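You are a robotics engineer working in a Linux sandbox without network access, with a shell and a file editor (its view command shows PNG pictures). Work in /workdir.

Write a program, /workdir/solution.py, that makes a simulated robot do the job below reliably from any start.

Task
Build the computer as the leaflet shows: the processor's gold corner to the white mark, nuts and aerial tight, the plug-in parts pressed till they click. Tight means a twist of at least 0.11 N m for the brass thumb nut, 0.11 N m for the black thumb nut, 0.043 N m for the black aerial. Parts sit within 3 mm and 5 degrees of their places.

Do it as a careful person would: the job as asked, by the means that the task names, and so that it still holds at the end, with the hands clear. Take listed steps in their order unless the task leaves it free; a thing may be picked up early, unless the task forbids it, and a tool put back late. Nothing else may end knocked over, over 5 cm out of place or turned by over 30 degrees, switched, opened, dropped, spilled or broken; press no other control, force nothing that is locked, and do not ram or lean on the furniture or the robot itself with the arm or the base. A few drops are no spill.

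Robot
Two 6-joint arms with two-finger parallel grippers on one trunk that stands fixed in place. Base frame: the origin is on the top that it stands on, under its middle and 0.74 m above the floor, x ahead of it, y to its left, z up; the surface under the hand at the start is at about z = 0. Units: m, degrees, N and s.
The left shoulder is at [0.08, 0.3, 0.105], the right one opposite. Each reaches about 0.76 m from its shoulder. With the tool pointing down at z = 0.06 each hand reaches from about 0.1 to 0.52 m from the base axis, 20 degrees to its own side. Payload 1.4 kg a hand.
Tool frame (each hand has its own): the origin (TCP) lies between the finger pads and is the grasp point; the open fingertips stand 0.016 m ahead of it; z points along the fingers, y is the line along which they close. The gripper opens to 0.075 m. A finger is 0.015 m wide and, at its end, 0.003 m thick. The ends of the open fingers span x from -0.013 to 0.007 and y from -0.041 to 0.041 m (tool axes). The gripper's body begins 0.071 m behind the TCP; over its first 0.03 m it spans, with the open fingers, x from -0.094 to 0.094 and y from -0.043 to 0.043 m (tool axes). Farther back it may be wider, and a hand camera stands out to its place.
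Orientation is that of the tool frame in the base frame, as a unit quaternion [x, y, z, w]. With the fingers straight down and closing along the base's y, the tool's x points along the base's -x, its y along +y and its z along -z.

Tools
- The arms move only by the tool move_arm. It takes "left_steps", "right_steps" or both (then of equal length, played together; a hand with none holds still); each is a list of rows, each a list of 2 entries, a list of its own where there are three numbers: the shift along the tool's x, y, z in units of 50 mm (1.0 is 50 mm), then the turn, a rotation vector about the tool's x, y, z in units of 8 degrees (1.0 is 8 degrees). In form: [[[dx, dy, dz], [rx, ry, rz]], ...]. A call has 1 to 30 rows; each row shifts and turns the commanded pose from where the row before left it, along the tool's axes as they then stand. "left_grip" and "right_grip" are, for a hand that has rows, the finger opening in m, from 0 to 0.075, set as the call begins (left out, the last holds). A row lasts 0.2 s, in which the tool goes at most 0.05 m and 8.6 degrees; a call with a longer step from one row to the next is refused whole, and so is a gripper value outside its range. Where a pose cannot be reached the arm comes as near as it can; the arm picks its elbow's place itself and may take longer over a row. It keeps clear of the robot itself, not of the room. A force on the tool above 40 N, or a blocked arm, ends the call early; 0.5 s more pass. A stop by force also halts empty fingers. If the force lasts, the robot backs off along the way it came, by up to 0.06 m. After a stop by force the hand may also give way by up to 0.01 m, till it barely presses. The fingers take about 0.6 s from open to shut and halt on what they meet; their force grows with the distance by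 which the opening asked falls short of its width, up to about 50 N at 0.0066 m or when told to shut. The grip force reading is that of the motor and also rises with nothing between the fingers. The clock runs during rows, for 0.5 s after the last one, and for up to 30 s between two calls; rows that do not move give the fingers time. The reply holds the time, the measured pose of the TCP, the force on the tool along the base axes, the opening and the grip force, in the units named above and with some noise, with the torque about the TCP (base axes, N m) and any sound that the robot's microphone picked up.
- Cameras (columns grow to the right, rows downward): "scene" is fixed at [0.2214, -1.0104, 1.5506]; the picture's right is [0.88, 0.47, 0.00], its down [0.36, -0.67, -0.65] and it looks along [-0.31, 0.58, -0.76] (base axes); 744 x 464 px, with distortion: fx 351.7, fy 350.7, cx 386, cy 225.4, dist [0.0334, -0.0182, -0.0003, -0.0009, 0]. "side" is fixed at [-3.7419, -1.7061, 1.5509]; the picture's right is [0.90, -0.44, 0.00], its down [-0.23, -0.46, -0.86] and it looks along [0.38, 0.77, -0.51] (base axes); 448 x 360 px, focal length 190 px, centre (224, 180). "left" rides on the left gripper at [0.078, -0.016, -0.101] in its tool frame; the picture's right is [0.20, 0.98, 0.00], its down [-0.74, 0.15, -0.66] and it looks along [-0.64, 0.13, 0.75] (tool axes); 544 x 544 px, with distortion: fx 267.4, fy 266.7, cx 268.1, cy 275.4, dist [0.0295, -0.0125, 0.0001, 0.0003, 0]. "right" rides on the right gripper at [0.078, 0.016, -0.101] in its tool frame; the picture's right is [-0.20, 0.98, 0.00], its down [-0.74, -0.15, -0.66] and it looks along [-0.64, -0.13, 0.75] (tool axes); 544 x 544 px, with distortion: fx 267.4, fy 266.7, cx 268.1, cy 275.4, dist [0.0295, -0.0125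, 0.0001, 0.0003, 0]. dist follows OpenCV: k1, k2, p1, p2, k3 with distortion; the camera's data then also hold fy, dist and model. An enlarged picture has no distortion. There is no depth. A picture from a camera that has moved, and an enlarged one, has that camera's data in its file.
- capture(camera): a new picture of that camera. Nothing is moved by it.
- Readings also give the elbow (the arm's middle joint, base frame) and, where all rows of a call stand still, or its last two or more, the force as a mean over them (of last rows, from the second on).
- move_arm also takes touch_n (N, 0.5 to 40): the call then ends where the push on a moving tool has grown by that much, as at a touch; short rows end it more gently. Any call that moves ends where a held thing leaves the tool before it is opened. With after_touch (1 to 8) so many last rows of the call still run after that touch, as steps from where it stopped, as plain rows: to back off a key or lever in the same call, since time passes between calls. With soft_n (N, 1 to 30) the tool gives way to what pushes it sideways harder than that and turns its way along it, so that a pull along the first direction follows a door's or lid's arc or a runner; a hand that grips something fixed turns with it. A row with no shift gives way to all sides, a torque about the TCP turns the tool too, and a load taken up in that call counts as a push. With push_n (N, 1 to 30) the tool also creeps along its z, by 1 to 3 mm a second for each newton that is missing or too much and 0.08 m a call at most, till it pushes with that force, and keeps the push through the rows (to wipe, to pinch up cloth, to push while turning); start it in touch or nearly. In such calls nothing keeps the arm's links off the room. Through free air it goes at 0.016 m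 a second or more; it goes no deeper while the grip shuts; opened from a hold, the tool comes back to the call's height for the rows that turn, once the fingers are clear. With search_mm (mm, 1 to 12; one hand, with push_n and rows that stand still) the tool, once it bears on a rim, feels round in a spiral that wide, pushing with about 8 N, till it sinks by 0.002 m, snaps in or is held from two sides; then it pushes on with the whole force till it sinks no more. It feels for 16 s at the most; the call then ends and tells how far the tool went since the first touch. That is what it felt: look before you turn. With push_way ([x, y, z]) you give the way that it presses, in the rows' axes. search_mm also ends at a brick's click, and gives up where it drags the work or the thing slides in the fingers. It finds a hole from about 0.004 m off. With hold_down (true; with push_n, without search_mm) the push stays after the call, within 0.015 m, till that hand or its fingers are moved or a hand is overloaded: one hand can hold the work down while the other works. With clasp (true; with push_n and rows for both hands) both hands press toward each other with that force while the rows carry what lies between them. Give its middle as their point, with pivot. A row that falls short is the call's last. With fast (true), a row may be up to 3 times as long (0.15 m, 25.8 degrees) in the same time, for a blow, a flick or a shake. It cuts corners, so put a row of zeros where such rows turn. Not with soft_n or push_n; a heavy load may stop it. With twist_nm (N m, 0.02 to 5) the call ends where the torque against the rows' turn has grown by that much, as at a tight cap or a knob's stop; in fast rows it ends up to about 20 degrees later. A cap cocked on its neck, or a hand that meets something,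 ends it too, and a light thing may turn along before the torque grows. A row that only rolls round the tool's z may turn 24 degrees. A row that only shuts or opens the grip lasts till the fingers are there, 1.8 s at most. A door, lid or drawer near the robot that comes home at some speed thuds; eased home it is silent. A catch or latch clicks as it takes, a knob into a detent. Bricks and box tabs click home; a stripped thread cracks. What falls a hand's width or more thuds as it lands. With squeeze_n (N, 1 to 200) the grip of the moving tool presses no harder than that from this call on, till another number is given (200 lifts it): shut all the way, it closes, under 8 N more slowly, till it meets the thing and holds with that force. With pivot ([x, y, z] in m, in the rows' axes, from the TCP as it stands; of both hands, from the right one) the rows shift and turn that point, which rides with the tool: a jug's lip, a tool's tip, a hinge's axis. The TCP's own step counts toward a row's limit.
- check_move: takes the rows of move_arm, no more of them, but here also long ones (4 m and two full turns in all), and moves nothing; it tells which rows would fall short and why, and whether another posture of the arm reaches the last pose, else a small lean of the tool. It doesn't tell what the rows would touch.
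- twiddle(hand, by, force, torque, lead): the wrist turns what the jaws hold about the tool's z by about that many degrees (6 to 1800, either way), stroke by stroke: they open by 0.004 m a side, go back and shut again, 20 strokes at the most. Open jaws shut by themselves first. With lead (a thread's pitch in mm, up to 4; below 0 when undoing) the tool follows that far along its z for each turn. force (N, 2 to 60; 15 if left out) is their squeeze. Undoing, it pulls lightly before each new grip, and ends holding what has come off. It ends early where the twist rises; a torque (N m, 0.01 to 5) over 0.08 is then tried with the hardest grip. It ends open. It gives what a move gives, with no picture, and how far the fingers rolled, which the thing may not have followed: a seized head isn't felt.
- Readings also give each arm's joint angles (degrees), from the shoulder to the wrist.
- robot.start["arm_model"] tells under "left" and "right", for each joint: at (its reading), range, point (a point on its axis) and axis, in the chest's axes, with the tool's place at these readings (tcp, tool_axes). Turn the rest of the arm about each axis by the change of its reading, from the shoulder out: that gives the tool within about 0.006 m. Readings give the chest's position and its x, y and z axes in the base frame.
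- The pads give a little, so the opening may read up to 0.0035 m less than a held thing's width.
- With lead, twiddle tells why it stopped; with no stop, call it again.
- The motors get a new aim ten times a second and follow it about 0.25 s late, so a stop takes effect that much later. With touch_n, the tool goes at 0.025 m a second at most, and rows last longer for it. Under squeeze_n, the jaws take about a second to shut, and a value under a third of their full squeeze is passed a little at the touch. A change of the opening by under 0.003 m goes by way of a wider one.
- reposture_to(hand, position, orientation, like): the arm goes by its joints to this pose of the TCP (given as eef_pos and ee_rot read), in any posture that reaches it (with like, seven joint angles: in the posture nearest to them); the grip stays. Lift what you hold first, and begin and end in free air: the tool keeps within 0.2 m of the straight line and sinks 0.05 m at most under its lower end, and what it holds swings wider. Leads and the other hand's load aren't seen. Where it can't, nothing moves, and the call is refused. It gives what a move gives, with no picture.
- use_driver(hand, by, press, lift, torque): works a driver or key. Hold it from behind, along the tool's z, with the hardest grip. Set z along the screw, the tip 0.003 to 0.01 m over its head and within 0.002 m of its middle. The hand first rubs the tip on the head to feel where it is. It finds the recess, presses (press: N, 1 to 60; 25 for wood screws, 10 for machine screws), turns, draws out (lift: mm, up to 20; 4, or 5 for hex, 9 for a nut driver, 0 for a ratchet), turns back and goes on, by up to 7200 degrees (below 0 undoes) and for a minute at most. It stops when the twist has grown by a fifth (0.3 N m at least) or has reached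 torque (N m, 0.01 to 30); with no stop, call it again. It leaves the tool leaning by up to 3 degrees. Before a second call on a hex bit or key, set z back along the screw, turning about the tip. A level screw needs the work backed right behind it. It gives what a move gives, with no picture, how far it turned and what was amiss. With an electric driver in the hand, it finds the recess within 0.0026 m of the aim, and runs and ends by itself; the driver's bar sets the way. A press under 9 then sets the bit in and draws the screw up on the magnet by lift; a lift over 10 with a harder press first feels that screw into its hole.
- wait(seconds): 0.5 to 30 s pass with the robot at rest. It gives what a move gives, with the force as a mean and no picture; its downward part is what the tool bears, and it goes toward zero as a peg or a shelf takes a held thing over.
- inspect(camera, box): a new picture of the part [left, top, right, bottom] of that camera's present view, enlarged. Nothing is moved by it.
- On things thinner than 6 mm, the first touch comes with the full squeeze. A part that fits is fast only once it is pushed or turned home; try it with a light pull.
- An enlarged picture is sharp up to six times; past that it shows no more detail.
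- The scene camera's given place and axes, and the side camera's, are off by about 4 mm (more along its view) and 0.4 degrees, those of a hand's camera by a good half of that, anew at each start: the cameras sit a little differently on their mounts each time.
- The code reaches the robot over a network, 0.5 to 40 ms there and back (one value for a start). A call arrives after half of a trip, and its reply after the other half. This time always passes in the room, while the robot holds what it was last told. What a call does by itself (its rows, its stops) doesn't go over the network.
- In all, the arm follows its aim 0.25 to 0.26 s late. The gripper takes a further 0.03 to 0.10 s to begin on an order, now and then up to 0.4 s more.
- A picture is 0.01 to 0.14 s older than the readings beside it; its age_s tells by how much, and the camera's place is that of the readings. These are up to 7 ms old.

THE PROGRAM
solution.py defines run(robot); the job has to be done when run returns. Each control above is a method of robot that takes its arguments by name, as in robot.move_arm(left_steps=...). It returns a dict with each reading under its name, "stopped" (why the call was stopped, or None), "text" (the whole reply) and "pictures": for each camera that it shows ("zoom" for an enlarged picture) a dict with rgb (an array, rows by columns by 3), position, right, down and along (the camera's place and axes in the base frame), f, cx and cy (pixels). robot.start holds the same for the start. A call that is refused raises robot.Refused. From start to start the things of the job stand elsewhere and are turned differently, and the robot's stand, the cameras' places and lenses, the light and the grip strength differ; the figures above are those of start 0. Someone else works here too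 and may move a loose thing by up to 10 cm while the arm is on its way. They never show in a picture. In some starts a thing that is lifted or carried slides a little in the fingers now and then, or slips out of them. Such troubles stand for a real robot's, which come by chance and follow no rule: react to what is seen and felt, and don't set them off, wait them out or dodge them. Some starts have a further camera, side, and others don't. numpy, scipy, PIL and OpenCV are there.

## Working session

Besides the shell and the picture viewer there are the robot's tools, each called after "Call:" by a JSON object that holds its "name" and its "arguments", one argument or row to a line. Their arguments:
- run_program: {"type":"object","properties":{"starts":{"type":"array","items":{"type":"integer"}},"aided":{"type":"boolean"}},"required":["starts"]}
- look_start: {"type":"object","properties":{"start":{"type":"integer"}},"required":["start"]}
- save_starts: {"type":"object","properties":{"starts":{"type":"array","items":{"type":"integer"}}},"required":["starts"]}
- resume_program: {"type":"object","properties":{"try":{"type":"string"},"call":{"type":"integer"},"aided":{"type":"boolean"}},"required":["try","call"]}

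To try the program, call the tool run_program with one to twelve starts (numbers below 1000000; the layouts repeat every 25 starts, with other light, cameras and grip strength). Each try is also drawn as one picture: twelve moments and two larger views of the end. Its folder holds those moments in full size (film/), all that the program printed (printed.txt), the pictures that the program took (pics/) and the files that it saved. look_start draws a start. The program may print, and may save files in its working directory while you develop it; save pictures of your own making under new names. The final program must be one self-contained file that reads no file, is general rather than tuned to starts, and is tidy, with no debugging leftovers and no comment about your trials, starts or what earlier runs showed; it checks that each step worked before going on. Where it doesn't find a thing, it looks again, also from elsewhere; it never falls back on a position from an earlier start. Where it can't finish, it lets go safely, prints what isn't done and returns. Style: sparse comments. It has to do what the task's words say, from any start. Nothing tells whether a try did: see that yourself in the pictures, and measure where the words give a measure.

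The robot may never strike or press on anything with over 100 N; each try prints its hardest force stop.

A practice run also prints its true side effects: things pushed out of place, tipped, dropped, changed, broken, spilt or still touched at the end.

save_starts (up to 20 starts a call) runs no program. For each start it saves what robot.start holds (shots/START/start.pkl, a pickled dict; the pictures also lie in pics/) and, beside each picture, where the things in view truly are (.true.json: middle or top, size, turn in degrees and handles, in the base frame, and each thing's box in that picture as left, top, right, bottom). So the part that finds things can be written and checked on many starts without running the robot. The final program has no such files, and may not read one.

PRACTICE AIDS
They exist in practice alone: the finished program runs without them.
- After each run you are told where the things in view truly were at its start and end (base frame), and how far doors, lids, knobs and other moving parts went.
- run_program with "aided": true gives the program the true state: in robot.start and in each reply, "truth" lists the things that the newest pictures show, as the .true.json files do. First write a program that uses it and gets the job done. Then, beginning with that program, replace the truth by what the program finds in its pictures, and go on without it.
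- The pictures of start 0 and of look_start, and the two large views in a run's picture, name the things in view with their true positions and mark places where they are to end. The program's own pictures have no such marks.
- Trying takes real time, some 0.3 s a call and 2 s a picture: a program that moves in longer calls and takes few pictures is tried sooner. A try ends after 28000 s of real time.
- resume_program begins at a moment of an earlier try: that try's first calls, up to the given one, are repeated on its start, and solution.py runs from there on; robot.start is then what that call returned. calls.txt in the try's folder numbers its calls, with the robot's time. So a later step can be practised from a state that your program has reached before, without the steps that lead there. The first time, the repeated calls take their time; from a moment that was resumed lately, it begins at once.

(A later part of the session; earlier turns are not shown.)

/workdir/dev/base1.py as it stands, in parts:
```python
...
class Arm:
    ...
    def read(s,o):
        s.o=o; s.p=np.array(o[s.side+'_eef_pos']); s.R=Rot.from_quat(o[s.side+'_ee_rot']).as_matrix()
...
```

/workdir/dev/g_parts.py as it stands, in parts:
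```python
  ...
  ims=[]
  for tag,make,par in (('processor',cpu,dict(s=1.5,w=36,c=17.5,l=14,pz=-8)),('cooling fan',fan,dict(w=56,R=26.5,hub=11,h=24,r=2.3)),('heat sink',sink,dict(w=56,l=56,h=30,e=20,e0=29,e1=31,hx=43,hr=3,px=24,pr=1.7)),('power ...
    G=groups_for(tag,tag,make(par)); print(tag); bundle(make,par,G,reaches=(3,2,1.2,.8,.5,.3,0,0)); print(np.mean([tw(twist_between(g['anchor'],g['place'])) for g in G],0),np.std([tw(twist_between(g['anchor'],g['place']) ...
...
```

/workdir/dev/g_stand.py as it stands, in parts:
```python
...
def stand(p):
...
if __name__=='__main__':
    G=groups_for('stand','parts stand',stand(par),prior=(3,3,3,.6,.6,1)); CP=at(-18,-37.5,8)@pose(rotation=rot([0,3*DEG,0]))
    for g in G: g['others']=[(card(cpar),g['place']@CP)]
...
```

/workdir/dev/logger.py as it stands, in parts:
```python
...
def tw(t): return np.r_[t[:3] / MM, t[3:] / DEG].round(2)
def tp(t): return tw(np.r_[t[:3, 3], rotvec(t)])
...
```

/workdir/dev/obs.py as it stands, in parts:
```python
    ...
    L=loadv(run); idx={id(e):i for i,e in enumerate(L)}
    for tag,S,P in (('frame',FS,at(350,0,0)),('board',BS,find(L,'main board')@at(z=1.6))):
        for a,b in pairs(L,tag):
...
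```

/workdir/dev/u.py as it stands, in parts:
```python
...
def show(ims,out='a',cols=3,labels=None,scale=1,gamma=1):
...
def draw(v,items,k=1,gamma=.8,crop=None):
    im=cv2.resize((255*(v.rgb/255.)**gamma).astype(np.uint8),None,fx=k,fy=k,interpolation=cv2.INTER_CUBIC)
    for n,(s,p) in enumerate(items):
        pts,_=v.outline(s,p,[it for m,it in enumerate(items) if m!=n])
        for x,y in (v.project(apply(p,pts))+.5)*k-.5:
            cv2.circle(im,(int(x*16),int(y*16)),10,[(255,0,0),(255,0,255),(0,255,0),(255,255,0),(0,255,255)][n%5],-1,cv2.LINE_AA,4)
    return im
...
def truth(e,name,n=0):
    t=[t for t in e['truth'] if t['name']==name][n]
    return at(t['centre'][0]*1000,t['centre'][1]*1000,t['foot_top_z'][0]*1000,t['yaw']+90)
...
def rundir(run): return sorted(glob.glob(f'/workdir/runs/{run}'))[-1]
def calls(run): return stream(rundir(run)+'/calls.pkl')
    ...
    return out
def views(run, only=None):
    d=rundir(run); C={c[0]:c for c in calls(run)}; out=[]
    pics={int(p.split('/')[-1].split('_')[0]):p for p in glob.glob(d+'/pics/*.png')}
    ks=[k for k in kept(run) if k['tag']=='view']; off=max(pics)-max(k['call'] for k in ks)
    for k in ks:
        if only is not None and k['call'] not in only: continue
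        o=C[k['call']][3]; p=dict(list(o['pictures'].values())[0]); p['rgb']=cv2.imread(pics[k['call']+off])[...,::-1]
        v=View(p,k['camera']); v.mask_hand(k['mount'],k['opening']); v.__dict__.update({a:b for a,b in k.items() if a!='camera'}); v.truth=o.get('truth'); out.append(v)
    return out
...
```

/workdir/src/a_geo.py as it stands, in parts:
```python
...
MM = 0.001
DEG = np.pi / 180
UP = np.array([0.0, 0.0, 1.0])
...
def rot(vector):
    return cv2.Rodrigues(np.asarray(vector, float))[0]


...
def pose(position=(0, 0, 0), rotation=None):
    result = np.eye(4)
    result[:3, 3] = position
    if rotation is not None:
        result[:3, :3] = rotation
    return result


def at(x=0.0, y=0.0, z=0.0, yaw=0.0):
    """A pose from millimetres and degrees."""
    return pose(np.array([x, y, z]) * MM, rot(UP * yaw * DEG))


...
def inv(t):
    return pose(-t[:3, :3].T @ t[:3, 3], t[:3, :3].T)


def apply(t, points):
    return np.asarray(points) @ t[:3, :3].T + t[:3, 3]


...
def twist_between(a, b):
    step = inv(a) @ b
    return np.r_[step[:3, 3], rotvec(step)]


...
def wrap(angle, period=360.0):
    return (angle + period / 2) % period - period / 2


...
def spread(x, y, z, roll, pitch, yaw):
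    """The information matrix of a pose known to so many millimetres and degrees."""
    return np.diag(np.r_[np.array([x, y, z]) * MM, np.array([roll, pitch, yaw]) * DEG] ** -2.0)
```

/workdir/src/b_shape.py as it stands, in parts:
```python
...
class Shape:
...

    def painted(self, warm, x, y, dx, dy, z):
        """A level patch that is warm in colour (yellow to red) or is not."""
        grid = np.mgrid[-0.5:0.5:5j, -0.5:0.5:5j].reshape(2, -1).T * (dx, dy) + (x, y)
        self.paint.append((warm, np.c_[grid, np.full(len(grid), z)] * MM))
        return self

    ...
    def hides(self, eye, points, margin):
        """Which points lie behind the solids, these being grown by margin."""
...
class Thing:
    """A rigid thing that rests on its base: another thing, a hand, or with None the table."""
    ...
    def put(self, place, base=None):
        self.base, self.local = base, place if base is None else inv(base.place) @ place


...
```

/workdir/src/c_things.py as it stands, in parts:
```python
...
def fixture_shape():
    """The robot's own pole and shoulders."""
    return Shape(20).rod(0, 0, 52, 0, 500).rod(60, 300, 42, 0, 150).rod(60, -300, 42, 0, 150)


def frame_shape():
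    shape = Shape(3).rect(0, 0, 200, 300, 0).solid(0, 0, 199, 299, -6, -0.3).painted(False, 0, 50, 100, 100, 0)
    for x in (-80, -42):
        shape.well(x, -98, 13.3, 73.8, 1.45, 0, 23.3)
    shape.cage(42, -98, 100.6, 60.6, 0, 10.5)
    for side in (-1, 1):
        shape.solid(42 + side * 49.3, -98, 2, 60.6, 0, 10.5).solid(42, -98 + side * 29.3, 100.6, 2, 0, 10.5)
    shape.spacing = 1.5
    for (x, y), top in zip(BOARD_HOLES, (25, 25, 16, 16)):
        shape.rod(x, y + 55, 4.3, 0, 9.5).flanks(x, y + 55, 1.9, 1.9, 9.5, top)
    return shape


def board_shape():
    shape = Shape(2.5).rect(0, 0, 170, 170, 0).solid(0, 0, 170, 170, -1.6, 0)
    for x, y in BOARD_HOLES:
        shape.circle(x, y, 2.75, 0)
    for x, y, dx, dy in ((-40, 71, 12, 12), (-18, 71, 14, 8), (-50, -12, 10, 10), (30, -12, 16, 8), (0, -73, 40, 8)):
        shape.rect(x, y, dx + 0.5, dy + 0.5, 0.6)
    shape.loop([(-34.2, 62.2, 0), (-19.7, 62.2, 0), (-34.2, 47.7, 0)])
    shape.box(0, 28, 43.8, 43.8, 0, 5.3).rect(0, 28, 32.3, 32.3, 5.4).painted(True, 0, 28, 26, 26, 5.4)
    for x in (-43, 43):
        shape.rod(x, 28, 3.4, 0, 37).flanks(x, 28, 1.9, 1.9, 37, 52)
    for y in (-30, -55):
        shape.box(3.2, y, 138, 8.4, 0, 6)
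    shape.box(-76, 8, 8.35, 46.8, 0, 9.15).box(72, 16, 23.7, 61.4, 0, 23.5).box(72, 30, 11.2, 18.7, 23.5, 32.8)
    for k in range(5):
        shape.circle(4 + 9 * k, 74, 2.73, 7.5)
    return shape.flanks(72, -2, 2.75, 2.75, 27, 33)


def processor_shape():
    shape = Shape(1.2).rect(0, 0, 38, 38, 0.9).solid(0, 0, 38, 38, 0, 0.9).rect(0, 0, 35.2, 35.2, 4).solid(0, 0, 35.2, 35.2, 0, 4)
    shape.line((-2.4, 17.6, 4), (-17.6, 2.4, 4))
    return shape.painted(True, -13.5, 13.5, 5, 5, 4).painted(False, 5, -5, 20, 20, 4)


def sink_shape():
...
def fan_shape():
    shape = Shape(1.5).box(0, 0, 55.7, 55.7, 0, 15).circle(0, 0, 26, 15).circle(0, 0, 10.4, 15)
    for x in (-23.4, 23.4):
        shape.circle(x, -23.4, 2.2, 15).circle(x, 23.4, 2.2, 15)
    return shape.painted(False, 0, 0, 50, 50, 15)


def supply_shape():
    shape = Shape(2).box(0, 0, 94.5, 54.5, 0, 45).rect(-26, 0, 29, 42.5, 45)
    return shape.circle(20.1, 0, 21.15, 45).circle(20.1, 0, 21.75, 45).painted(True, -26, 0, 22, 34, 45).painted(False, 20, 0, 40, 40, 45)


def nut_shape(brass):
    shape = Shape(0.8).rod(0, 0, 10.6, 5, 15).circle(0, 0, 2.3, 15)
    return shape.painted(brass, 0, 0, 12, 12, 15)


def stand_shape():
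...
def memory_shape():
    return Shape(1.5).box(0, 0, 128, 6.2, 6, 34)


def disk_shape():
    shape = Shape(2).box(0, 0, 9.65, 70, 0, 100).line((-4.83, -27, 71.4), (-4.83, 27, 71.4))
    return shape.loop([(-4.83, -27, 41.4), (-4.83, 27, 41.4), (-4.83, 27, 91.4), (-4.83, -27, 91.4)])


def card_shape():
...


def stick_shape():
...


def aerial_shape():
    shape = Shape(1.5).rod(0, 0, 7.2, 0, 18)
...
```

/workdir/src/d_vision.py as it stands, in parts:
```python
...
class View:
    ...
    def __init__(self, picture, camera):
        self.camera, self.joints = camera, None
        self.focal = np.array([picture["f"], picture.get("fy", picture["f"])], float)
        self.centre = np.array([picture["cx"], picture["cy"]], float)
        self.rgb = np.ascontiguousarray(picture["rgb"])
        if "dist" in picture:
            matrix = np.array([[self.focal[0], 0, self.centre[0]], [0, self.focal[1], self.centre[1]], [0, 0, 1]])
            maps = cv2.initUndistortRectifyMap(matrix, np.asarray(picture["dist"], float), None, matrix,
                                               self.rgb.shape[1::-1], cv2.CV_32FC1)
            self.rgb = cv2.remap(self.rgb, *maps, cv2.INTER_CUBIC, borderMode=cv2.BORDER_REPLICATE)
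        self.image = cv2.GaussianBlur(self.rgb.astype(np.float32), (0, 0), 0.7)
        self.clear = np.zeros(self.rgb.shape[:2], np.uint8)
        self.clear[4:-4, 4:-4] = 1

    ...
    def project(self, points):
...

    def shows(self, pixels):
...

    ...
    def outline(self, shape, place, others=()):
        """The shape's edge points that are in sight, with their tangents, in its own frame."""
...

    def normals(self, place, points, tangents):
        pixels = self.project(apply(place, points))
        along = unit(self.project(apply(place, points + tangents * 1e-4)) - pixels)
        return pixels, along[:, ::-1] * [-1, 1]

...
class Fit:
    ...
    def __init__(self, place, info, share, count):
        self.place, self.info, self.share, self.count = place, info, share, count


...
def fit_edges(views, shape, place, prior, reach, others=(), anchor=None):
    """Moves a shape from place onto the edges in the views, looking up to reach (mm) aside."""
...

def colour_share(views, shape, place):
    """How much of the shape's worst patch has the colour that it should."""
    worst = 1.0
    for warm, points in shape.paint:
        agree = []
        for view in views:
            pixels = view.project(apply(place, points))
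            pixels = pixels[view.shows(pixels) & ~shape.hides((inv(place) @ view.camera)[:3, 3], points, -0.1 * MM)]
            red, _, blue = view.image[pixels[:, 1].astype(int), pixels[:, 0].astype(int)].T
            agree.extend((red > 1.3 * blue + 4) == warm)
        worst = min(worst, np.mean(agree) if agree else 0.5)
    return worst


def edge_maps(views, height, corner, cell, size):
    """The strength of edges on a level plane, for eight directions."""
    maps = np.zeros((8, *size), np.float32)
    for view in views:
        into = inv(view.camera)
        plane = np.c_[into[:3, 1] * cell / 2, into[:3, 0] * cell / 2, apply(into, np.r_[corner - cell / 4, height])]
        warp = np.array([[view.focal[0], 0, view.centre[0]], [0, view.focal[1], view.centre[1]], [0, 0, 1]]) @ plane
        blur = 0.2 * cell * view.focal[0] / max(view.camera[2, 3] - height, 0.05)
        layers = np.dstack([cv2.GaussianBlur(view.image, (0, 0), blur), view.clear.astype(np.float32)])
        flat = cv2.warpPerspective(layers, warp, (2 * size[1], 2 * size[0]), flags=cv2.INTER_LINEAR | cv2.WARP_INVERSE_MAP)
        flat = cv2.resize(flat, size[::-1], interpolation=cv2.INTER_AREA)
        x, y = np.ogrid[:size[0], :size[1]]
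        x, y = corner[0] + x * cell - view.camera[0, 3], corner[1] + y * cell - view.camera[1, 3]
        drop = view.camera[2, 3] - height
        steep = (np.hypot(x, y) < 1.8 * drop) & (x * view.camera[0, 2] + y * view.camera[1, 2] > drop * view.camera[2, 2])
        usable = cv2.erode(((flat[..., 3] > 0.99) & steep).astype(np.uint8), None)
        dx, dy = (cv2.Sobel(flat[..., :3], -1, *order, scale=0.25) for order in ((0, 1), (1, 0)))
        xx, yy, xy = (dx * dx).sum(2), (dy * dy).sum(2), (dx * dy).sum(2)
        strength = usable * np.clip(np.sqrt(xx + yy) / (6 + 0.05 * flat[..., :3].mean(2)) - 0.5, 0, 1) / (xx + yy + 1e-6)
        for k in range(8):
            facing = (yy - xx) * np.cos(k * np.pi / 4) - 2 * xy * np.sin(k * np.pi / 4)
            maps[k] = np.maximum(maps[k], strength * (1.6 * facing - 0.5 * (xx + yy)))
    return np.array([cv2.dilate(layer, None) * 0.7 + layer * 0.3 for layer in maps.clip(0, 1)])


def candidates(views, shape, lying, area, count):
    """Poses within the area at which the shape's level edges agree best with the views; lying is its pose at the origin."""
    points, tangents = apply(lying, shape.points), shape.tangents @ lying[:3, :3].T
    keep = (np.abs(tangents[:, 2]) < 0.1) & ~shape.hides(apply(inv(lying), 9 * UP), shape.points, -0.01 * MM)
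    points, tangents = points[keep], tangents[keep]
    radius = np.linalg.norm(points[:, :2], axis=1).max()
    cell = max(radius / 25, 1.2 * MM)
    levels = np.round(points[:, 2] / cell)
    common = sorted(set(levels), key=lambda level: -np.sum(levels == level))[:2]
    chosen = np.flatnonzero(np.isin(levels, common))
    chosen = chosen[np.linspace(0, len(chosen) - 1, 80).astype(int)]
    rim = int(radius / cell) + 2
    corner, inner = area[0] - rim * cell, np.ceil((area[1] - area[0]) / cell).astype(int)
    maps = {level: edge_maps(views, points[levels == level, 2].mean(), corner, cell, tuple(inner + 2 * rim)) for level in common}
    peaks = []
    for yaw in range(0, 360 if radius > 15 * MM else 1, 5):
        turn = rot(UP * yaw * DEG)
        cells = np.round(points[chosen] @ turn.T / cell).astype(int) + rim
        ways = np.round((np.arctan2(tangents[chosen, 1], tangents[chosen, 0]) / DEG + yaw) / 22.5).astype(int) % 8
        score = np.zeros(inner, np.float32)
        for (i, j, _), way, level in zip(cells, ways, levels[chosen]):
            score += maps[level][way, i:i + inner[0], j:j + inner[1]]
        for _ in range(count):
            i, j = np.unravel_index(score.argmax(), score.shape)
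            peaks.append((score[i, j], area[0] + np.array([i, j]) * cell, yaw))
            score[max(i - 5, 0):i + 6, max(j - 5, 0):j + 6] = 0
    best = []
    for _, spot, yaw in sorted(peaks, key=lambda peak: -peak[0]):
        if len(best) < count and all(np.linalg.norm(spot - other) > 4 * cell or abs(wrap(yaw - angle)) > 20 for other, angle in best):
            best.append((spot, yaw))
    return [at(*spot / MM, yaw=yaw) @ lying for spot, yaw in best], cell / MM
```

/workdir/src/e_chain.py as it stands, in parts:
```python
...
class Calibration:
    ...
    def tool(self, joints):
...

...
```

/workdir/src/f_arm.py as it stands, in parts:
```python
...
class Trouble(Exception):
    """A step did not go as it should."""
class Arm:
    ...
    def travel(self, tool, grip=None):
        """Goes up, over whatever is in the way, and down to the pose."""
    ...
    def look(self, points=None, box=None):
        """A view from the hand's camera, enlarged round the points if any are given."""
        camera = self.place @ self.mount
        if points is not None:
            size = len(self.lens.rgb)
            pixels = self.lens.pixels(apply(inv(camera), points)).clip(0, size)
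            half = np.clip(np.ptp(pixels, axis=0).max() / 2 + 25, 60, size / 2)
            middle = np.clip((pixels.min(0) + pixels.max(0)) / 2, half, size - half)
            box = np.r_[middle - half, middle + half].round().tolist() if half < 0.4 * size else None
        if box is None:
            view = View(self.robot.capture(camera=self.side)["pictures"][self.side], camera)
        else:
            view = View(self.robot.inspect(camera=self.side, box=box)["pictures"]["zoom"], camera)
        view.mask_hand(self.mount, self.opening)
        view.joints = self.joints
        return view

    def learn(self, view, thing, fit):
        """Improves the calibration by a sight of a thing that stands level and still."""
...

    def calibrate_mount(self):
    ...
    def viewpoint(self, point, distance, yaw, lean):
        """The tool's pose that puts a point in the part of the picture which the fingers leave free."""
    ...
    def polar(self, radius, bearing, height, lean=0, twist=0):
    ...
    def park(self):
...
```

```bash
cd /workdir && cat >> dev/u.py <<'E'
class Replay:
    class Refused(Exception): pass
    def __init__(s,run):
        s.C=calls(run); s.k=0; s.d=rundir(run); s.start=s.fill(0); s.truth={}
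        for c in s.C:
            for t in c[3].get('truth') or []: s.truth.setdefault(t['name'],{})[tuple(np.round(t['centre'][:2],2))]=at(t['centre'][0]*1000,t['centre'][1]*1000,t['foot_top_z'][0]*1000,t['yaw']+90)
    def fill(s,k):
        o=s.C[k][3]
        for n,p in o.get('pictures',{}).items():
            f=glob.glob(f'{s.d}/pics/{k:03d}_{n}.png'); p['rgb']=cv2.imread(f[0])[...,::-1] if f else np.zeros((544,544,3),np.uint8)
        return o
    def __getattr__(s,name):
        def call(**kw):
            if name in('capture','inspect'):
                s.k+=1
                while s.C[s.k][1] not in ('capture','inspect'): s.k+=1
            else:
                while s.k+1<len(s.C) and s.C[s.k+1][1] not in ('capture','inspect'): s.k+=1
                if s.C[s.k][1] in ('capture','inspect'): raise EOFError
            return s.fill(s.k)
        return call
def note(*a): print(*[np.round(x, 2).tolist() if isinstance(x, (np.ndarray, float)) else x for x in a])
E
cat > src/g_scene.py <<'E'


# ---------------------------------------------------------------- finding things

TABLE = np.array([[0.03, -0.62], [0.58, 0.62]])
SCAN = ((260, 25, 200), (160, 45, 145), (160, -15, 145), (160, -70, 145), (260, -5, 200), (260, -45, 200))
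LEVEL = spread(20, 20, 1.5, 0.3, 0.3, 10)


class Scene:
    """What stands where."""

    def __init__(self, robot):
        self.frame = Thing("frame", frame_shape(), 6.5)
        self.stand = Thing("parts stand", stand_shape())
        self.board = Thing("main board", board_shape(), 23.6, 2.0)
        self.processor = Thing("processor", processor_shape(), 16)
        self.sink = Thing("heat sink", sink_shape(), weight=1.0)
        self.fan = Thing("fan", fan_shape())
        self.supply = Thing("power supply", supply_shape(), weight=2.0)
        self.brass = [Thing("brass nut", nut_shape(True)) for _ in range(2)]
        self.black = [Thing("black nut", nut_shape(False)) for _ in range(2)]
        self.memory = [Thing("memory stick", memory_shape(), base=self.stand, local=at(0, y, 8)) for y in (66, 30)]
        self.disks = [Thing("disk", disk_shape(), base=self.stand, local=at(x, -38, 8)) for x in (24, 66)]
        self.card = Thing("network card", card_shape(), base=self.stand, local=at(-17, -38, 8))
        self.stick = Thing("boot stick", stick_shape(), base=self.stand, local=at(-64, -12, 8))
        self.aerial = Thing("aerial", aerial_shape(), base=self.stand, local=at(-64, -62, 8))
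        self.things = [self.frame, self.stand, self.board, self.processor, self.sink, self.fan, self.supply, *self.brass,
                       *self.black, *self.memory, *self.disks, self.card, self.stick, self.aerial,
                       Thing("robot", fixture_shape(), local=np.eye(4))]
        self.left, self.right = (Arm(robot, side, self.things) for side in ("left", "right"))

    def fit(self, views, thing, prior, reach):
        others = [(other.shape, other.place) for other in self.things if other is not thing and other.place is not None
                  and np.linalg.norm(other.place[:3, 3] - thing.place[:3, 3]) < 0.25]
        return fit_edges(views, thing.shape, thing.place, prior, reach, others)

    def search(self, views, thing, area=TABLE, prior=LEVEL, count=12):
        """The best fit of a thing that stands anywhere in the area, if there is a good one."""
        before, best = (thing.base, thing.local), None
        taken = [other for other in self.things if other is not thing and other.base is None and other.place is not None]
        places, cell = candidates(views, thing.shape, at(z=thing.height), area, count, taken)
        for place in places:
            thing.put(place)
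            near = sorted(views, key=lambda view: -view.detail(thing.shape, place))[:1]
            for reach in (2.5 * cell, cell):
                fit = self.fit(near, thing, prior, reach)
                thing.put(fit.place)
            fit.view = near[0]
            if fit.count > 40 and colour_share(near, thing.shape, fit.place) > 0.45 and fit.share > (best.share if best else 0.62):
                best = fit
        thing.base, thing.local = before
        return best

    def find_frame(self, arm, view):
        """Finds the frame in a view whose tilt is not yet known."""
        camera = view.camera
        for tilt in sorted(np.mgrid[-6:7:3, -6:7:3].reshape(2, -1).T, key=np.linalg.norm):
            view.camera = pose(camera[:3, 3], rot(np.r_[tilt, 0] * DEG) @ camera[:3, :3])
            fit = self.search([view], self.frame, prior=spread(30, 30, 15, 3, 3, 10), count=3)
            if fit and fit.share > 0.75:
                arm.learn(view, self.frame, fit)
                return True
        return False

    def calibrate(self, arm):
        """Looks round the table, and at the frame from several sides; returns the views of the table."""
        arm.travel(arm.polar(260, 0, 200))
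        arm.calibrate_mount()
        views = self.scan(arm)
        if not self.find_frame(arm, views[-1]):
            arm.travel(arm.polar(220, -40 * arm.outward, 210))
            if not self.find_frame(arm, arm.look()):
                raise Trouble("the frame is not to be seen")
        for x, y, twist, lean in ((-40, -40, 0, 25), (-40, -30, 70, 0), (-40, -30, -70, 0), (-60, 10, 20, 5)):
            self.frame.put(arm.calibration.marks[self.frame.name][0])
            point = apply(self.frame.place, np.array([x, y + 30 * arm.outward, 0]) * MM)
            arm.travel(arm.viewpoint(point, 240, arm.bearing(point) + twist, lean))
            view = arm.look()
            fit = self.fit([view], self.frame, spread(10, 10, 5, 2, 2, 3), 15)
            if fit.share > 0.7:
                arm.learn(view, self.frame, fit)
        arm.park()
        return views

    def scan(self, arm, turn=0):
        views = []
        for radius, bearing, height in SCAN:
            arm.travel(arm.polar(radius, (bearing + turn) * arm.outward, height), grip=75)
            views.append(arm.look())
        return views

    def survey(self):
        views = self.calibrate(self.left) + self.calibrate(self.right)
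        for thing in (self.board, self.stand, self.supply, self.sink, self.fan, self.processor, *self.brass, *self.black):
            for view in views:
                view.camera = view.arm.calibration.tool(view.joints) @ view.arm.mount
            large = thing in (self.board, self.stand)
            fit = self.search(views, thing, prior=spread(20, 20, 5, 1, 1, 10) if large else LEVEL)
            if fit:
                thing.put(fit.place)
                if large:
                    fit.view.arm.learn(fit.view, thing, fit)
                    thing.put(fit.view.arm.calibration.marks[thing.name][0])
E
python - <<'E'
s=open('/workdir/src/d_vision.py').read()
s=s.replace("self.camera, self.joints = camera, None","self.camera, self.arm, self.joints = camera, None, None")
s=s.replace('''    def normals(self''','''    def detail(self, shape, place):
        """A measure of how well the view shows a thing."""
        return len(self.outline(shape, place)[0]) / np.linalg.norm(self.camera[:3, 3] - place[:3, 3])

    def normals(self''')
s=s.replace("def candidates(views, shape, lying, area, count):","def candidates(views, shape, lying, area, count, taken):")
s=s.replace('''    peaks = []
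''','''    free = np.ones(inner, np.float32)
    for thing in taken:
        if thing.shape.paint:
            cells = (apply(thing.place, thing.shape.points)[:, :2] - area[0]) / cell
            cv2.fillConvexPoly(free, cv2.convexHull(cells[:, ::-1].astype(np.int32)), 0)
    peaks = []
''')
s=s.replace('''        for _ in range(count):
            i, j =''','''        score *= free
        for _ in range(count):
            i, j =''')
s=s.replace('''    return np.array([cv2.dilate(layer, None) * 0.7 + layer * 0.3 for layer in maps.clip(0, 1)])''','''    maps = np.array([cv2.dilate(layer, None) * 0.7 + layer * 0.3 for layer in maps.clip(0, 1)])
    return maps - 0.7 * cv2.blur(maps.mean(0), (15, 15))''')
s=s.replace("self.place, self.info, self.share, self.count = place, info, share, count","self.place, self.info, self.share, self.count, self.view = place, info, share, count, None")
open('/workdir/src/d_vision.py','w').write(s)
s=open('/workdir/src/f_arm.py').read()
s=s.replace("view.joints = self.joints","view.arm, view.joints = self, self.joints")
open('/workdir/src/f_arm.py','w').write(s)
E
cat > dev/t_survey.py <<'E'
from u import *
import sys,time
for run in sys.argv[1:]:
    r=Replay(run); sc=Scene(r); out=[]; S=sc.search
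    def search(views,thing,*a,**k):
        f=S(views,thing,*a,**k)
        if thing.name=='frame': out.append('F' if f and f.share>.75 else '.'); return f
        T=[P for n,d in r.truth.items() if all(w in n for w in thing.name.split()) for P in d.values()]
        out.append(f' {thing.name[:5]} '+(f'{min(np.linalg.norm((f.place-P)[:2,3]) for P in T)/MM:.0f}/{f.share:.2f}' if f else 'MISSING')); return f
    sc.search=search; t=time.time(); sc.survey(); print(run,''.join(out),round(time.time()-t))
E
cd dev; (python t_survey.py 013_start{0,2,3} & python t_survey.py 013_start{5,6,7}; wait)
```

```text
Traceback (most recent call last):
  File "/workdir/dev/t_survey.py", line 10, in <module>
    sc.search=search; t=time.time(); sc.survey(); print(run,''.join(out),round(time.time()-t))
                                     ~~~~~~~~~^^
  File "/workdir/src/g_scene.py", line 94, in survey
    views = self.calibrate(self.left) + self.calibrate(self.right)
            ~~~~~~~~~~~~~~^^^^^^^^^^^
  File "/workdir/src/g_scene.py", line 74, in calibrate
    raise Trouble("the frame is not to be seen")
u.Trouble: the frame is not to be seen
Traceback (most recent call last):
  File "/workdir/dev/t_survey.py", line 10, in <module>
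    sc.search=search; t=time.time(); sc.survey(); print(run,''.join(out),round(time.time()-t))
                                     ~~~~~~~~~^^
  File "/workdir/src/g_scene.py", line 94, in survey
    views = self.calibrate(self.left) + self.calibrate(self.right)
            ~~~~~~~~~~~~~~^^^^^^^^^^^
  File "/workdir/src/g_scene.py", line 74, in calibrate
    raise Trouble("the frame is not to be seen")
u.Trouble: the frame is not to be seen
```

```bash
cd /workdir && ls runs/013_start0/pics | head -5; ./py <<'E'
vs=views('013_start0'); v=vs[5]; S=frame_shape()
C,cell=candidates([v],S,at(z=6.5),TABLE,6,[])
print(cell,[tp(c)[[0,1,5]] for c in C])
m=edge_maps([v],.0065,TABLE[0],cell*MM,(80,180))
show([v.rgb[::-1,::-1]]+[cv2.resize((m[k]*200+50).clip(0,255).astype(np.uint8)[::-1,::-1],None,fx=3,fy=3,interpolation=0) for k in (0,4)])
E
```

```text
000_left.json
000_left.png
000_right.json
000_right.png
000_scene.jsonTraceback (most recent call last):
  File "/workdir/dev/_tmp3138.py", line 2, in <module>
    vs=views('013_start0'); v=vs[5]; S=frame_shape()
  File "/workdir/dev/u.py", line 155, in views
    o=C[k['call']][3]; p=dict(list(o['pictures'].values())[0]); p['rgb']=cv2.imread(pics[k['call']+off])[...,::-1]
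                                                                                    ~~~~^^^^^^^^^^^^^^^
KeyError: 20
```

View /workdir/tmp/a.png

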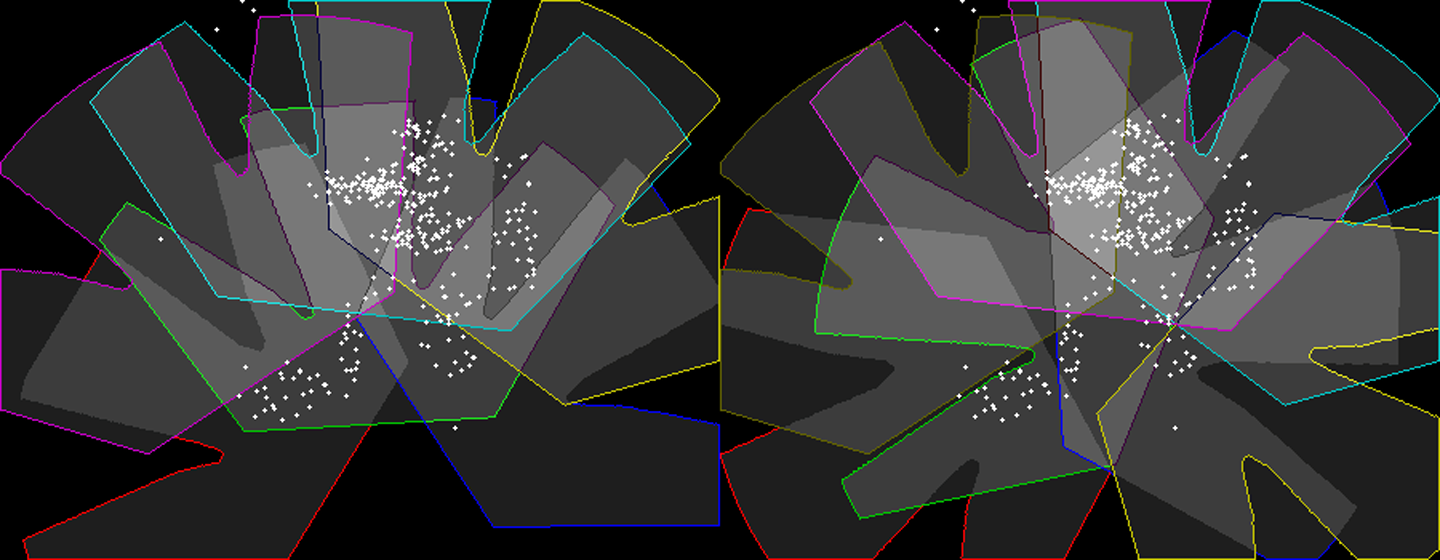

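```bash
cd /workdir && ls runs/013_start0/pics/*.png | xargs -n1 basename | tr '\n' ' '; head -12 runs/013_start0/calls.txt | cut -c1-150
```

```text
000_left.png 000_right.png 000_scene.png 000_side.png 003_zoom.png 006_left.png 008_left.png 011_left.png 013_left.png 016_left.png 018_left.png 021_left.png 023_left.png 026_left.png 028_left.png 033_zoom.png 036_right.png 038_right.png 041_right.png 043_right.png 046_right.png 048_right.png 051_right.png 053_right.png 056_right.png 058_right.png 1 2.3 s move_arm
2 3.8 s move_arm
3 3.8 s inspect
4 5.8 s move_arm
5 5.8 s capture
6 8.0 s move_arm
7 8.0 s capture
8 11.0 s move_arm
9 11.0 s capture
10 13.8 s move_arm
11 13.8 s capture
12 17.2 s move_arm
```

```bash
cd /workdir && python - <<'E'
s=open('dev/u.py').read()
s=s.replace('''def views(run, only=None):''','''def picmap(run):
    fs=sorted((int(p.split('/')[-1].split('_')[0]),p) for p in glob.glob(rundir(run)+'/pics/*.png'))
    ks=[c[0] for c in calls(run) if c[1] in ('capture','inspect') and 'pictures' in c[3]]
    return dict(zip(ks[::-1],[p for n,p in fs][::-1]))
def views(run, only=None):''')
s=s.replace('''    pics={int(p.split('/')[-1].split('_')[0]):p for p in glob.glob(d+'/pics/*.png')}
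''','''    pics=picmap(run)
''').replace("; off=max(pics)-max(k['call'] for k in ks)","; off=0")
s=s.replace("s.d=rundir(run); s.start","s.pics=picmap(run); s.start").replace("f=glob.glob(f'{s.d}/pics/{k:03d}_{n}.png'); p['rgb']=cv2.imread(f[0])","f=s.pics.get(k); p['rgb']=cv2.imread(f)")
open('dev/u.py','w').write(s)
E
cd dev; (python t_survey.py 013_start{0,2,3} & python t_survey.py 013_start{5,6,7}; wait)
```

```text
013_start0 FF main  1/0.96 parts 2/0.81 power 1/0.98 heat  5/0.83 fan 3/0.88 proce 0/0.93 brass 2/1.00 brass 2/0.79 black 3/0.92 black 2/0.87 28
013_start2 FF main  2/0.92 parts MISSING power 3/0.85 heat  2/0.78 fan 2/0.92 proce 2/0.88 brass 1/0.98 brass 221/0.67 black 135/0.90 black 3/0.89 27
013_start3 F.F main  1/0.96 parts MISSING power 4/0.95 heat  1/0.89 fan 1/0.93 proce 2/0.94 brass 2/0.87 brass MISSING black 175/1.00 black 2/0.93 30
013_start5 FF main  0/0.95 parts 2/0.67 power 3/1.00 heat  1/0.85 fan 2/0.93 proce 2/0.86 brass 3/0.96 brass 1/0.94 black 4/0.87 black 3/0.84 28
013_start6 ...FF main  2/0.96 parts 1/0.71 power 2/0.70 heat  4/0.92 fan 4/0.94 proce 5/0.93 brass 2/0.85 brass 1/0.84 black 2/0.86 black 1/0.83 29
013_start7 .F....F main  0/0.93 parts 2/0.84 power 1/1.00 heat  1/0.81 fan 1/0.95 proce 2/0.99 brass MISSING brass MISSING black 62/1.00 black 107/1.00 31
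```

```bash
cd /workdir && ./py <<'E'
ims=[]
for r in (2,3,7):
    vs=views(f'013_start{r}'); ims+=[vs[k].rgb[::-1,::-1] for k in (11,12,14)]
show(ims,scale=.8)
E
```

```text
(no output)
```

View /workdir/tmp/a.png

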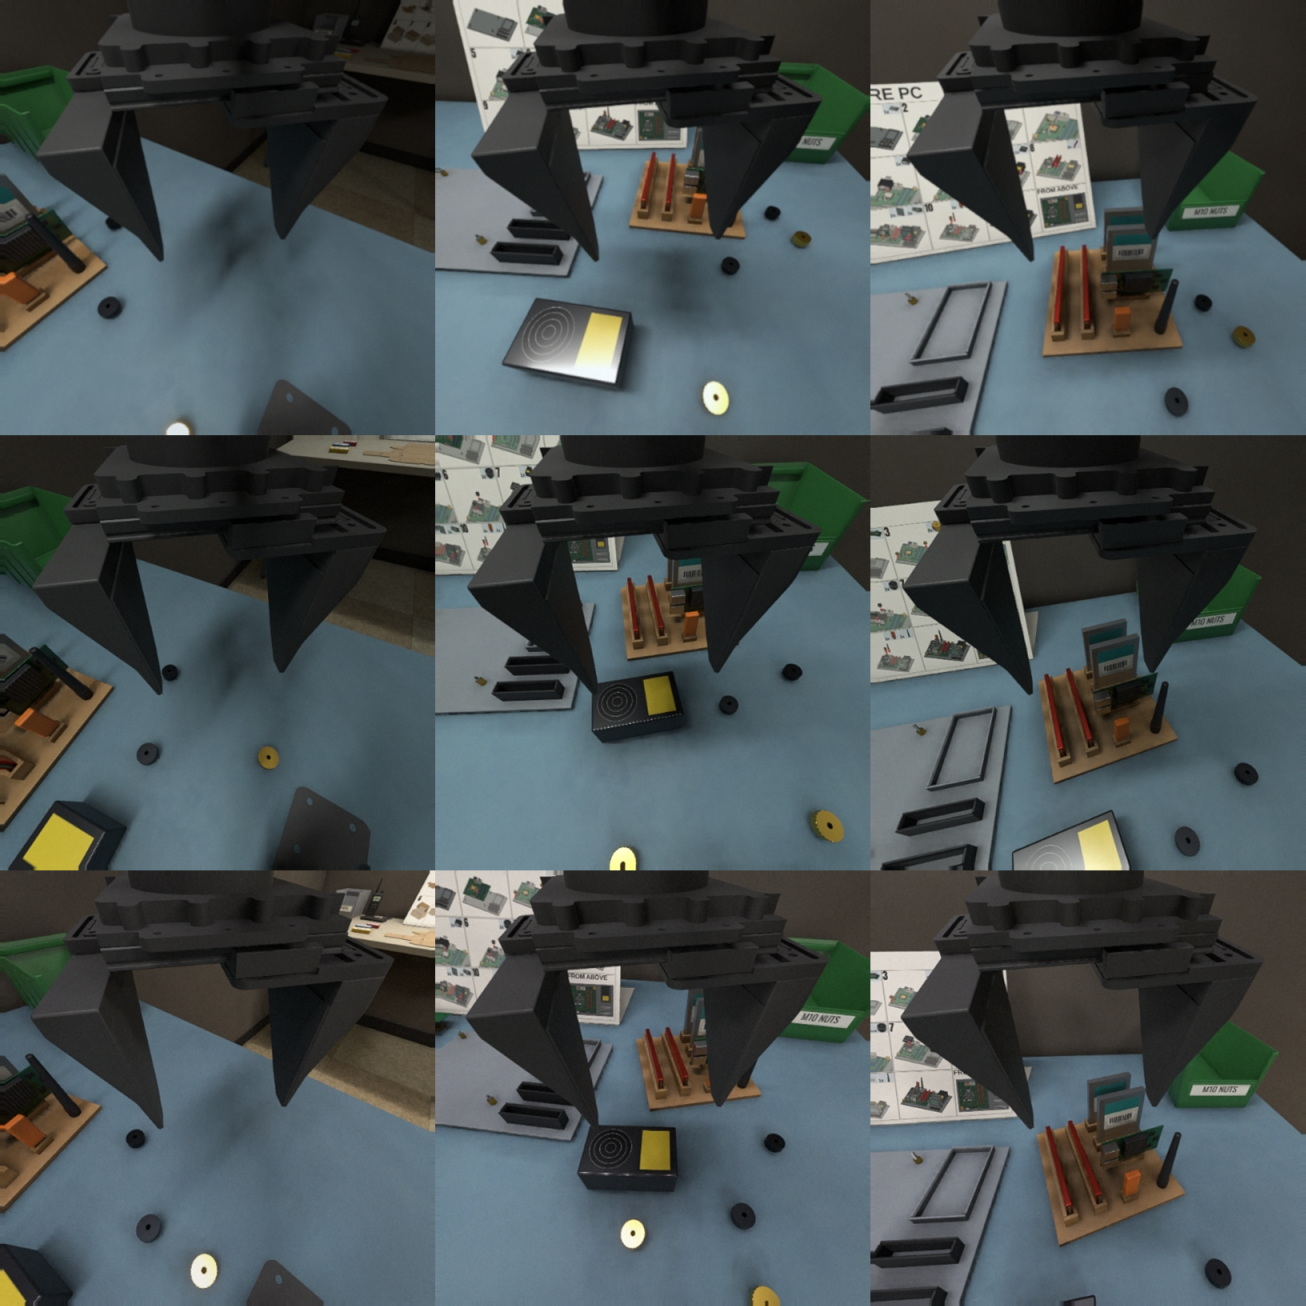

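```bash
cd /workdir && python - <<'E'
import re
s=open('src/c_things.py').read()
s=s.replace('painted(True,','painted("warm",').replace('painted(False,','painted("plain",').replace('def nut_shape(brass)','def nut_shape(colour)').replace('painted(brass,','painted(colour,').replace('"warm", 0, 0, 156, 156, 8','"warm", -79, 0, 5, 156, 8')
open('src/c_things.py','w').write(s)
s=open('src/b_shape.py').read()
s=s.replace('def painted(self, warm,','def painted(self, colour,').replace('A level patch that is warm in colour (yellow to red) or is not.','A level patch that is warm in colour (yellow to red), plain or dark.').replace('append((warm,','append((colour,')
open('src/b_shape.py','w').write(s)
s=open('src/d_vision.py').read()
s=s.replace("for warm, points in shape.paint","for colour, points in shape.paint").replace('''            agree.extend((red > 1.3 * blue + 4) == warm)
''','''            warm, glaring = red > 1.3 * blue + 4, red > 215
            agree.extend({"warm": warm | glaring, "plain": ~warm, "dark": ~(warm | glaring)}[colour])
''')
open('src/d_vision.py','w').write(s)
s=open('src/g_scene.py').read()
s=s.replace('nut_shape(True)','nut_shape("warm")').replace('nut_shape(False)','nut_shape("dark")')
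open('src/g_scene.py','w').write(s)
E
./py <<'E'
for r in (2,3):
    R=Replay(f'013_start{r}'); sc=Scene(R); vs=sc.calibrate(sc.left)+sc.calibrate(sc.right)
    for view in vs: view.camera = view.arm.calibration.tool(view.joints) @ view.arm.mount
    T=list(R.truth['parts stand'].values())[0]; S=sc.stand.shape
    C,cell=candidates(vs,S,at(),TABLE,8,[sc.frame]); print([tw(twist_between(T,c))[[0,1,5]].round().tolist() for c in C]); sc.stand.put(T)
    print([round(v.detail(S,T)) for v in vs]); ims=[]
    for k in (6,10,11):
        f=sc.fit([vs[k]],sc.stand,spread(20,20,5,1,1,10),8); print(f.share,f.count,tw(twist_between(T,f.place))); ims.append(draw(vs[k],[(S,f.place)]+[(t.shape,t.place) for t in sc.things if t.base is sc.stand])[::-1,::-1])
show(ims)
E
```

```text
[[-52.0, 578.0, 179.0], [-63.0, 596.0, -171.0], [-65.0, 553.0, -166.0], [1.0, 17.0, 4.0], [-97.0, 541.0, -166.0], [-73.0, 534.0, -171.0], [21.0, 4.0, 14.0], [30.0, 153.0, -81.0]]
[0, 0, 0, 0, 0, 305, 3813, 1467, 2644, 250, 4011, 2082]
0.9418604651162791 567 [-0.33 -0.34 -1.39  0.43  0.21  0.3 ]
0.6771844660194175 558 [ 0.15 -1.36 -1.81 -0.58 -0.05  0.13]
0.945141065830721 603 [ 1.2  -0.93  0.15 -0.8   0.    0.51]
[[66.0, 552.0, -177.0], [90.0, 549.0, 173.0], [5.0, 16.0, 3.0], [92.0, 529.0, -177.0], [59.0, 529.0, 178.0], [23.0, 552.0, 93.0], [-54.0, -1.0, 88.0], [-32.0, 64.0, -7.0]]
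[0, 0, 45, 0, 0, 417, 3840, 1558, 3027, 1118, 4152, 2823]
0.9377845220030349 618 [-0.66 -0.19 -1.58 -0.27  0.1   0.98]
0.6969353007945517 614 [-0.71 -1.78 -1.58 -0.14  0.04  0.97]
0.9450381679389313 619 [ 0.72 -1.74 -0.37 -0.41 -0.1   1.09]
```

View /workdir/tmp/a.png

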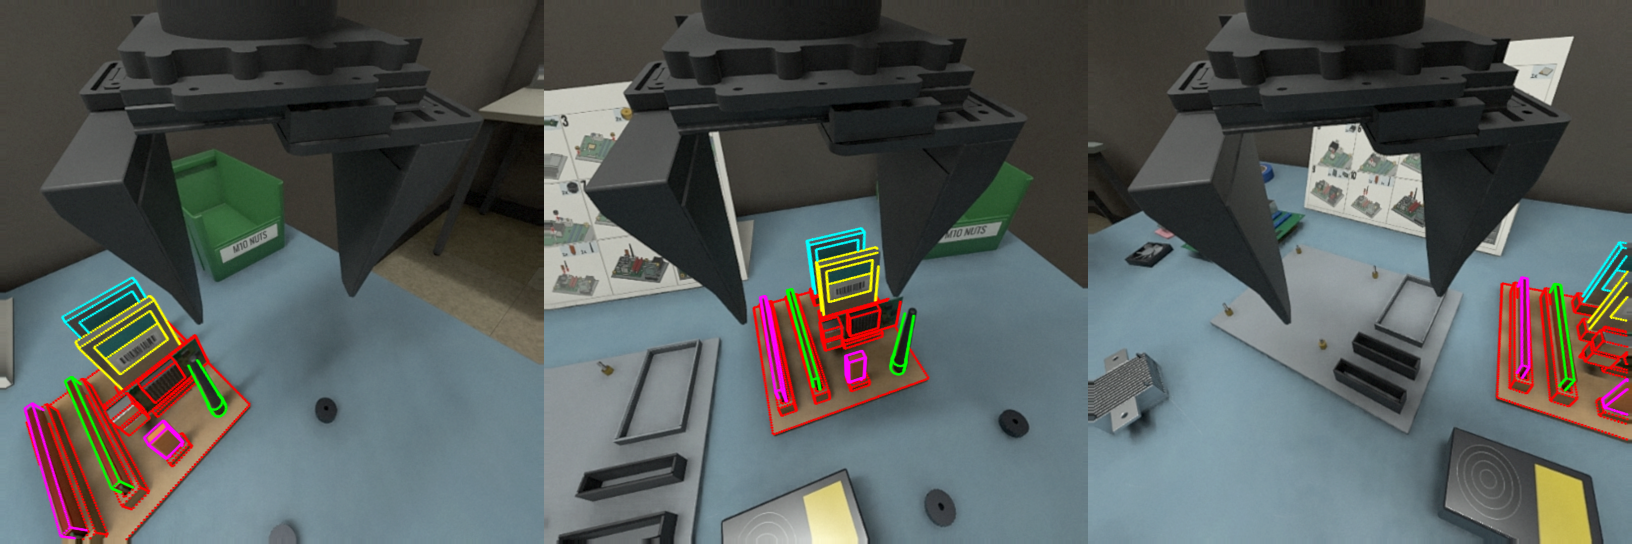

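```bash
cd /workdir && python - <<'E'
s=open('src/d_vision.py').read()
s=s[:s.index('def colour_share')]+'''def is_warm(colours):
    return colours[..., 0] > 1.3 * colours[..., 2] + 4


def colour_share(view, shape, place):
    """How much of the shape's worst patch has the colour that it should."""
    worst = 1.0
    for colour, points in shape.paint:
        pixels = view.project(apply(place, points))
        pixels = pixels[view.shows(pixels) & ~shape.hides((inv(place) @ view.camera)[:3, 3], points, -0.1 * MM)].astype(int)
        seen = view.image[pixels[:, 1], pixels[:, 0]]
        bright = is_warm(seen) | (seen[:, 0] > 215)
        if len(seen):
            worst = min(worst, {"warm": bright, "plain": ~is_warm(seen), "dark": ~bright}[colour].mean())
    return worst


def evidence(views, height, corner, cell, size):
    """Maps of a level plane: the strength of edges in eight directions, then the warm colour."""
    maps = np.zeros((9, *size), np.float32)
    for view in views:
        into, drop = inv(view.camera), view.camera[2, 3] - height
        plane = np.c_[into[:3, 1] * cell / 2, into[:3, 0] * cell / 2, apply(into, np.r_[corner - cell / 4, height])]
        warp = np.array([[view.focal[0], 0, view.centre[0]], [0, view.focal[1], view.centre[1]], [0, 0, 1]]) @ plane
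        blurred = cv2.GaussianBlur(view.image, (0, 0), 0.2 * cell * view.focal[0] / max(drop, 0.05))
        flat = cv2.warpPerspective(np.dstack([blurred, view.clear.astype(np.float32)]), warp, (2 * size[1], 2 * size[0]),
                                   flags=cv2.INTER_LINEAR | cv2.WARP_INVERSE_MAP)
        flat = cv2.resize(flat, size[::-1], interpolation=cv2.INTER_AREA)
        x, y = np.ogrid[:size[0], :size[1]]
        x, y = corner[0] + x * cell - view.camera[0, 3], corner[1] + y * cell - view.camera[1, 3]
        steep = (np.hypot(x, y) < 1.8 * drop) & (x * view.camera[0, 2] + y * view.camera[1, 2] > drop * view.camera[2, 2])
        usable = cv2.erode(((flat[..., 3] > 0.99) & steep).astype(np.uint8), None)
        dx, dy = (cv2.Sobel(flat[..., :3], -1, *order, scale=0.25) for order in ((0, 1), (1, 0)))
        xx, yy, xy = (dx * dx).sum(2), (dy * dy).sum(2), (dx * dy).sum(2)
        strength = usable * np.clip(np.sqrt(xx + yy) / (6 + 0.05 * flat[..., :3].mean(2)) - 0.5, 0, 1) / (xx + yy + 1e-6)
        for k in range(8):
            facing = (yy - xx) * np.cos(k * np.pi / 4) - 2 * xy * np.sin(k * np.pi / 4)
            maps[k] = np.maximum(maps[k], strength * (1.6 * facing - 0.5 * (xx + yy)))
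        maps[8] = np.maximum(maps[8], usable * is_warm(flat))
    maps = np.array([cv2.dilate(layer, None) * 0.7 + layer * 0.3 for layer in maps.clip(0, 1)])
    maps[:8] -= 0.7 * cv2.blur(maps[:8].mean(0), (15, 15))
    return maps


def candidates(views, shape, height, area, count, taken):
    """Upright poses in the area at which the shape agrees best with the views, and their grain in millimetres."""
    radius = np.linalg.norm(shape.points[:, :2], axis=1).max()
    cell = max(radius / 25, 1.2 * MM)
    keep = np.flatnonzero((np.abs(shape.tangents[:, 2]) < 0.1) & ~shape.hides(9 * UP, shape.points, -0.01 * MM))
    keep = keep[np.unique(np.round(shape.points[keep] / cell / 2.5), axis=0, return_index=True)[1]]
    warm = np.vstack([np.zeros((0, 3))] + [patch[::3] for colour, patch in shape.paint if colour == "warm"])
    points = np.vstack([shape.points[keep], warm])
    angles = np.arctan2(shape.tangents[keep, 1], shape.tangents[keep, 0]) / DEG
    levels = np.round(points[:, 2] / cell)
    common = sorted(set(levels), key=lambda level: -np.sum(levels == level))[:2]
    chosen = np.flatnonzero(np.isin(levels, common))
    chosen = chosen[np.linspace(0, len(chosen) - 1, min(len(chosen), 100)).astype(int)]
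    rim = int(radius / cell) + 2
    corner, inner = area[0] - rim * cell, np.ceil((area[1] - area[0]) / cell).astype(int)
    maps = {level: evidence(views, height + points[levels == level, 2].mean(), corner, cell, tuple(inner + 2 * rim))
            for level in common}
    free = np.ones(inner, np.float32)
    for thing in taken:
        cells = (apply(thing.place, thing.shape.points)[:, :2] - area[0]) / cell
        cv2.fillConvexPoly(free, cv2.convexHull(cells[:, ::-1].astype(np.int32)), 0)
    peaks = []
    for yaw in range(0, 360 if radius > 15 * MM else 1, 5):
        cells = np.round(points @ rot(UP * yaw * DEG).T / cell).astype(int) + rim
        ways = np.r_[np.round((angles + yaw) / 22.5) % 8, np.full(len(warm), 8)].astype(int)
        score = np.zeros(inner, np.float32)
        for (i, j, _), way, level in zip(cells[chosen], ways[chosen], levels[chosen]):
            score += maps[level][way, i:i + inner[0], j:j + inner[1]]
        score *= free
        for _ in range(count):
            i, j = np.unravel_index(score.argmax(), score.shape)
            peaks.append((score[i, j], area[0] + np.array([i, j]) * cell, yaw))
            score[max(i - 5, 0):i + 6, max(j - 5, 0):j + 6] = 0
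    best = []
    for _, spot, yaw in sorted(peaks, key=lambda peak: -peak[0]):
        if len(best) < count and all(np.linalg.norm(spot - other) > 4 * cell or abs(wrap(yaw - angle)) > 20 for other, angle in best):
            best.append((spot, yaw))
    return [at(*spot / MM, height / MM, yaw) for spot, yaw in best], cell / MM
'''
open('src/d_vision.py','w').write(s)
s=open('src/g_scene.py').read()
a=s.index("        taken = [");b=s.index("        thing.base, thing.local = before")
s=s[:a]+'''        taken = [other for other in self.things if other is not thing and other.base is None and other.place is not None
                 and other.shape.paint]
        places, grain = candidates(views, thing.shape, thing.height * MM, area, count, taken)
        for place in places:
            ranked = sorted(views, key=lambda view: -view.detail(thing.shape, place))
            for view in ranked[:2]:
                thing.put(place)
                for reach in (2.5 * grain, grain):
                    fit = self.fit([view], thing, prior, reach)
                    thing.put(fit.place)
                fit.view = view
                whole = view.shows(view.project(apply(fit.place, thing.shape.points))).mean() > 0.75
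                if whole and colour_share(view, thing.shape, fit.place) > 0.45 and fit.share > (best.share if best else 0.62):
                    best = fit
'''+s[b:]
open('src/g_scene.py','w').write(s)
E
cd dev; (python t_survey.py 013_start{0,2,3} & python t_survey.py 013_start{5,6,7}; wait)
```

```text
013_start0 FF main  1/0.96 parts 2/0.92 power 1/0.98 heat  4/0.91 fan 1/0.93 proce 2/0.99 brass 1/1.00 brass 2/1.00 black 1/0.93 black 2/0.87 37
013_start2 FF main  2/0.92 parts 1/0.95 power 3/0.98 heat  1/0.84 fan 2/0.92 proce 2/0.88 brass 697/1.00 brass 1/0.99 black 1/0.90 black 2/0.85 36
013_start3 F.F main  1/0.96 parts 0/0.94 power 7/0.98 heat  605/0.94 fan 1/0.93 proce 2/0.94 brass 7/1.00 brass 659/1.00 black 2/0.93 black 3/0.92 46
013_start5 FF main  0/0.95 parts 2/0.92 power 4/1.00 heat  3/0.89 fan 2/0.92 proce 2/0.86 brass 724/1.00 brass 300/1.00 black 3/0.93 black 3/0.85 40
013_start6 F..F main  2/0.96 parts 0/0.92 power 2/0.90 heat  4/0.92 fan 4/0.94 proce 5/0.98 brass 3/1.00 brass 2/0.99 black 624/0.97 black 654/1.00 37
013_start7 F..F main  0/0.93 parts 2/0.84 power 3/1.00 heat  659/0.88 fan 1/0.95 proce 2/0.99 brass 1/1.00 brass 3/1.00 black 732/1.00 black 722/1.00 43
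```

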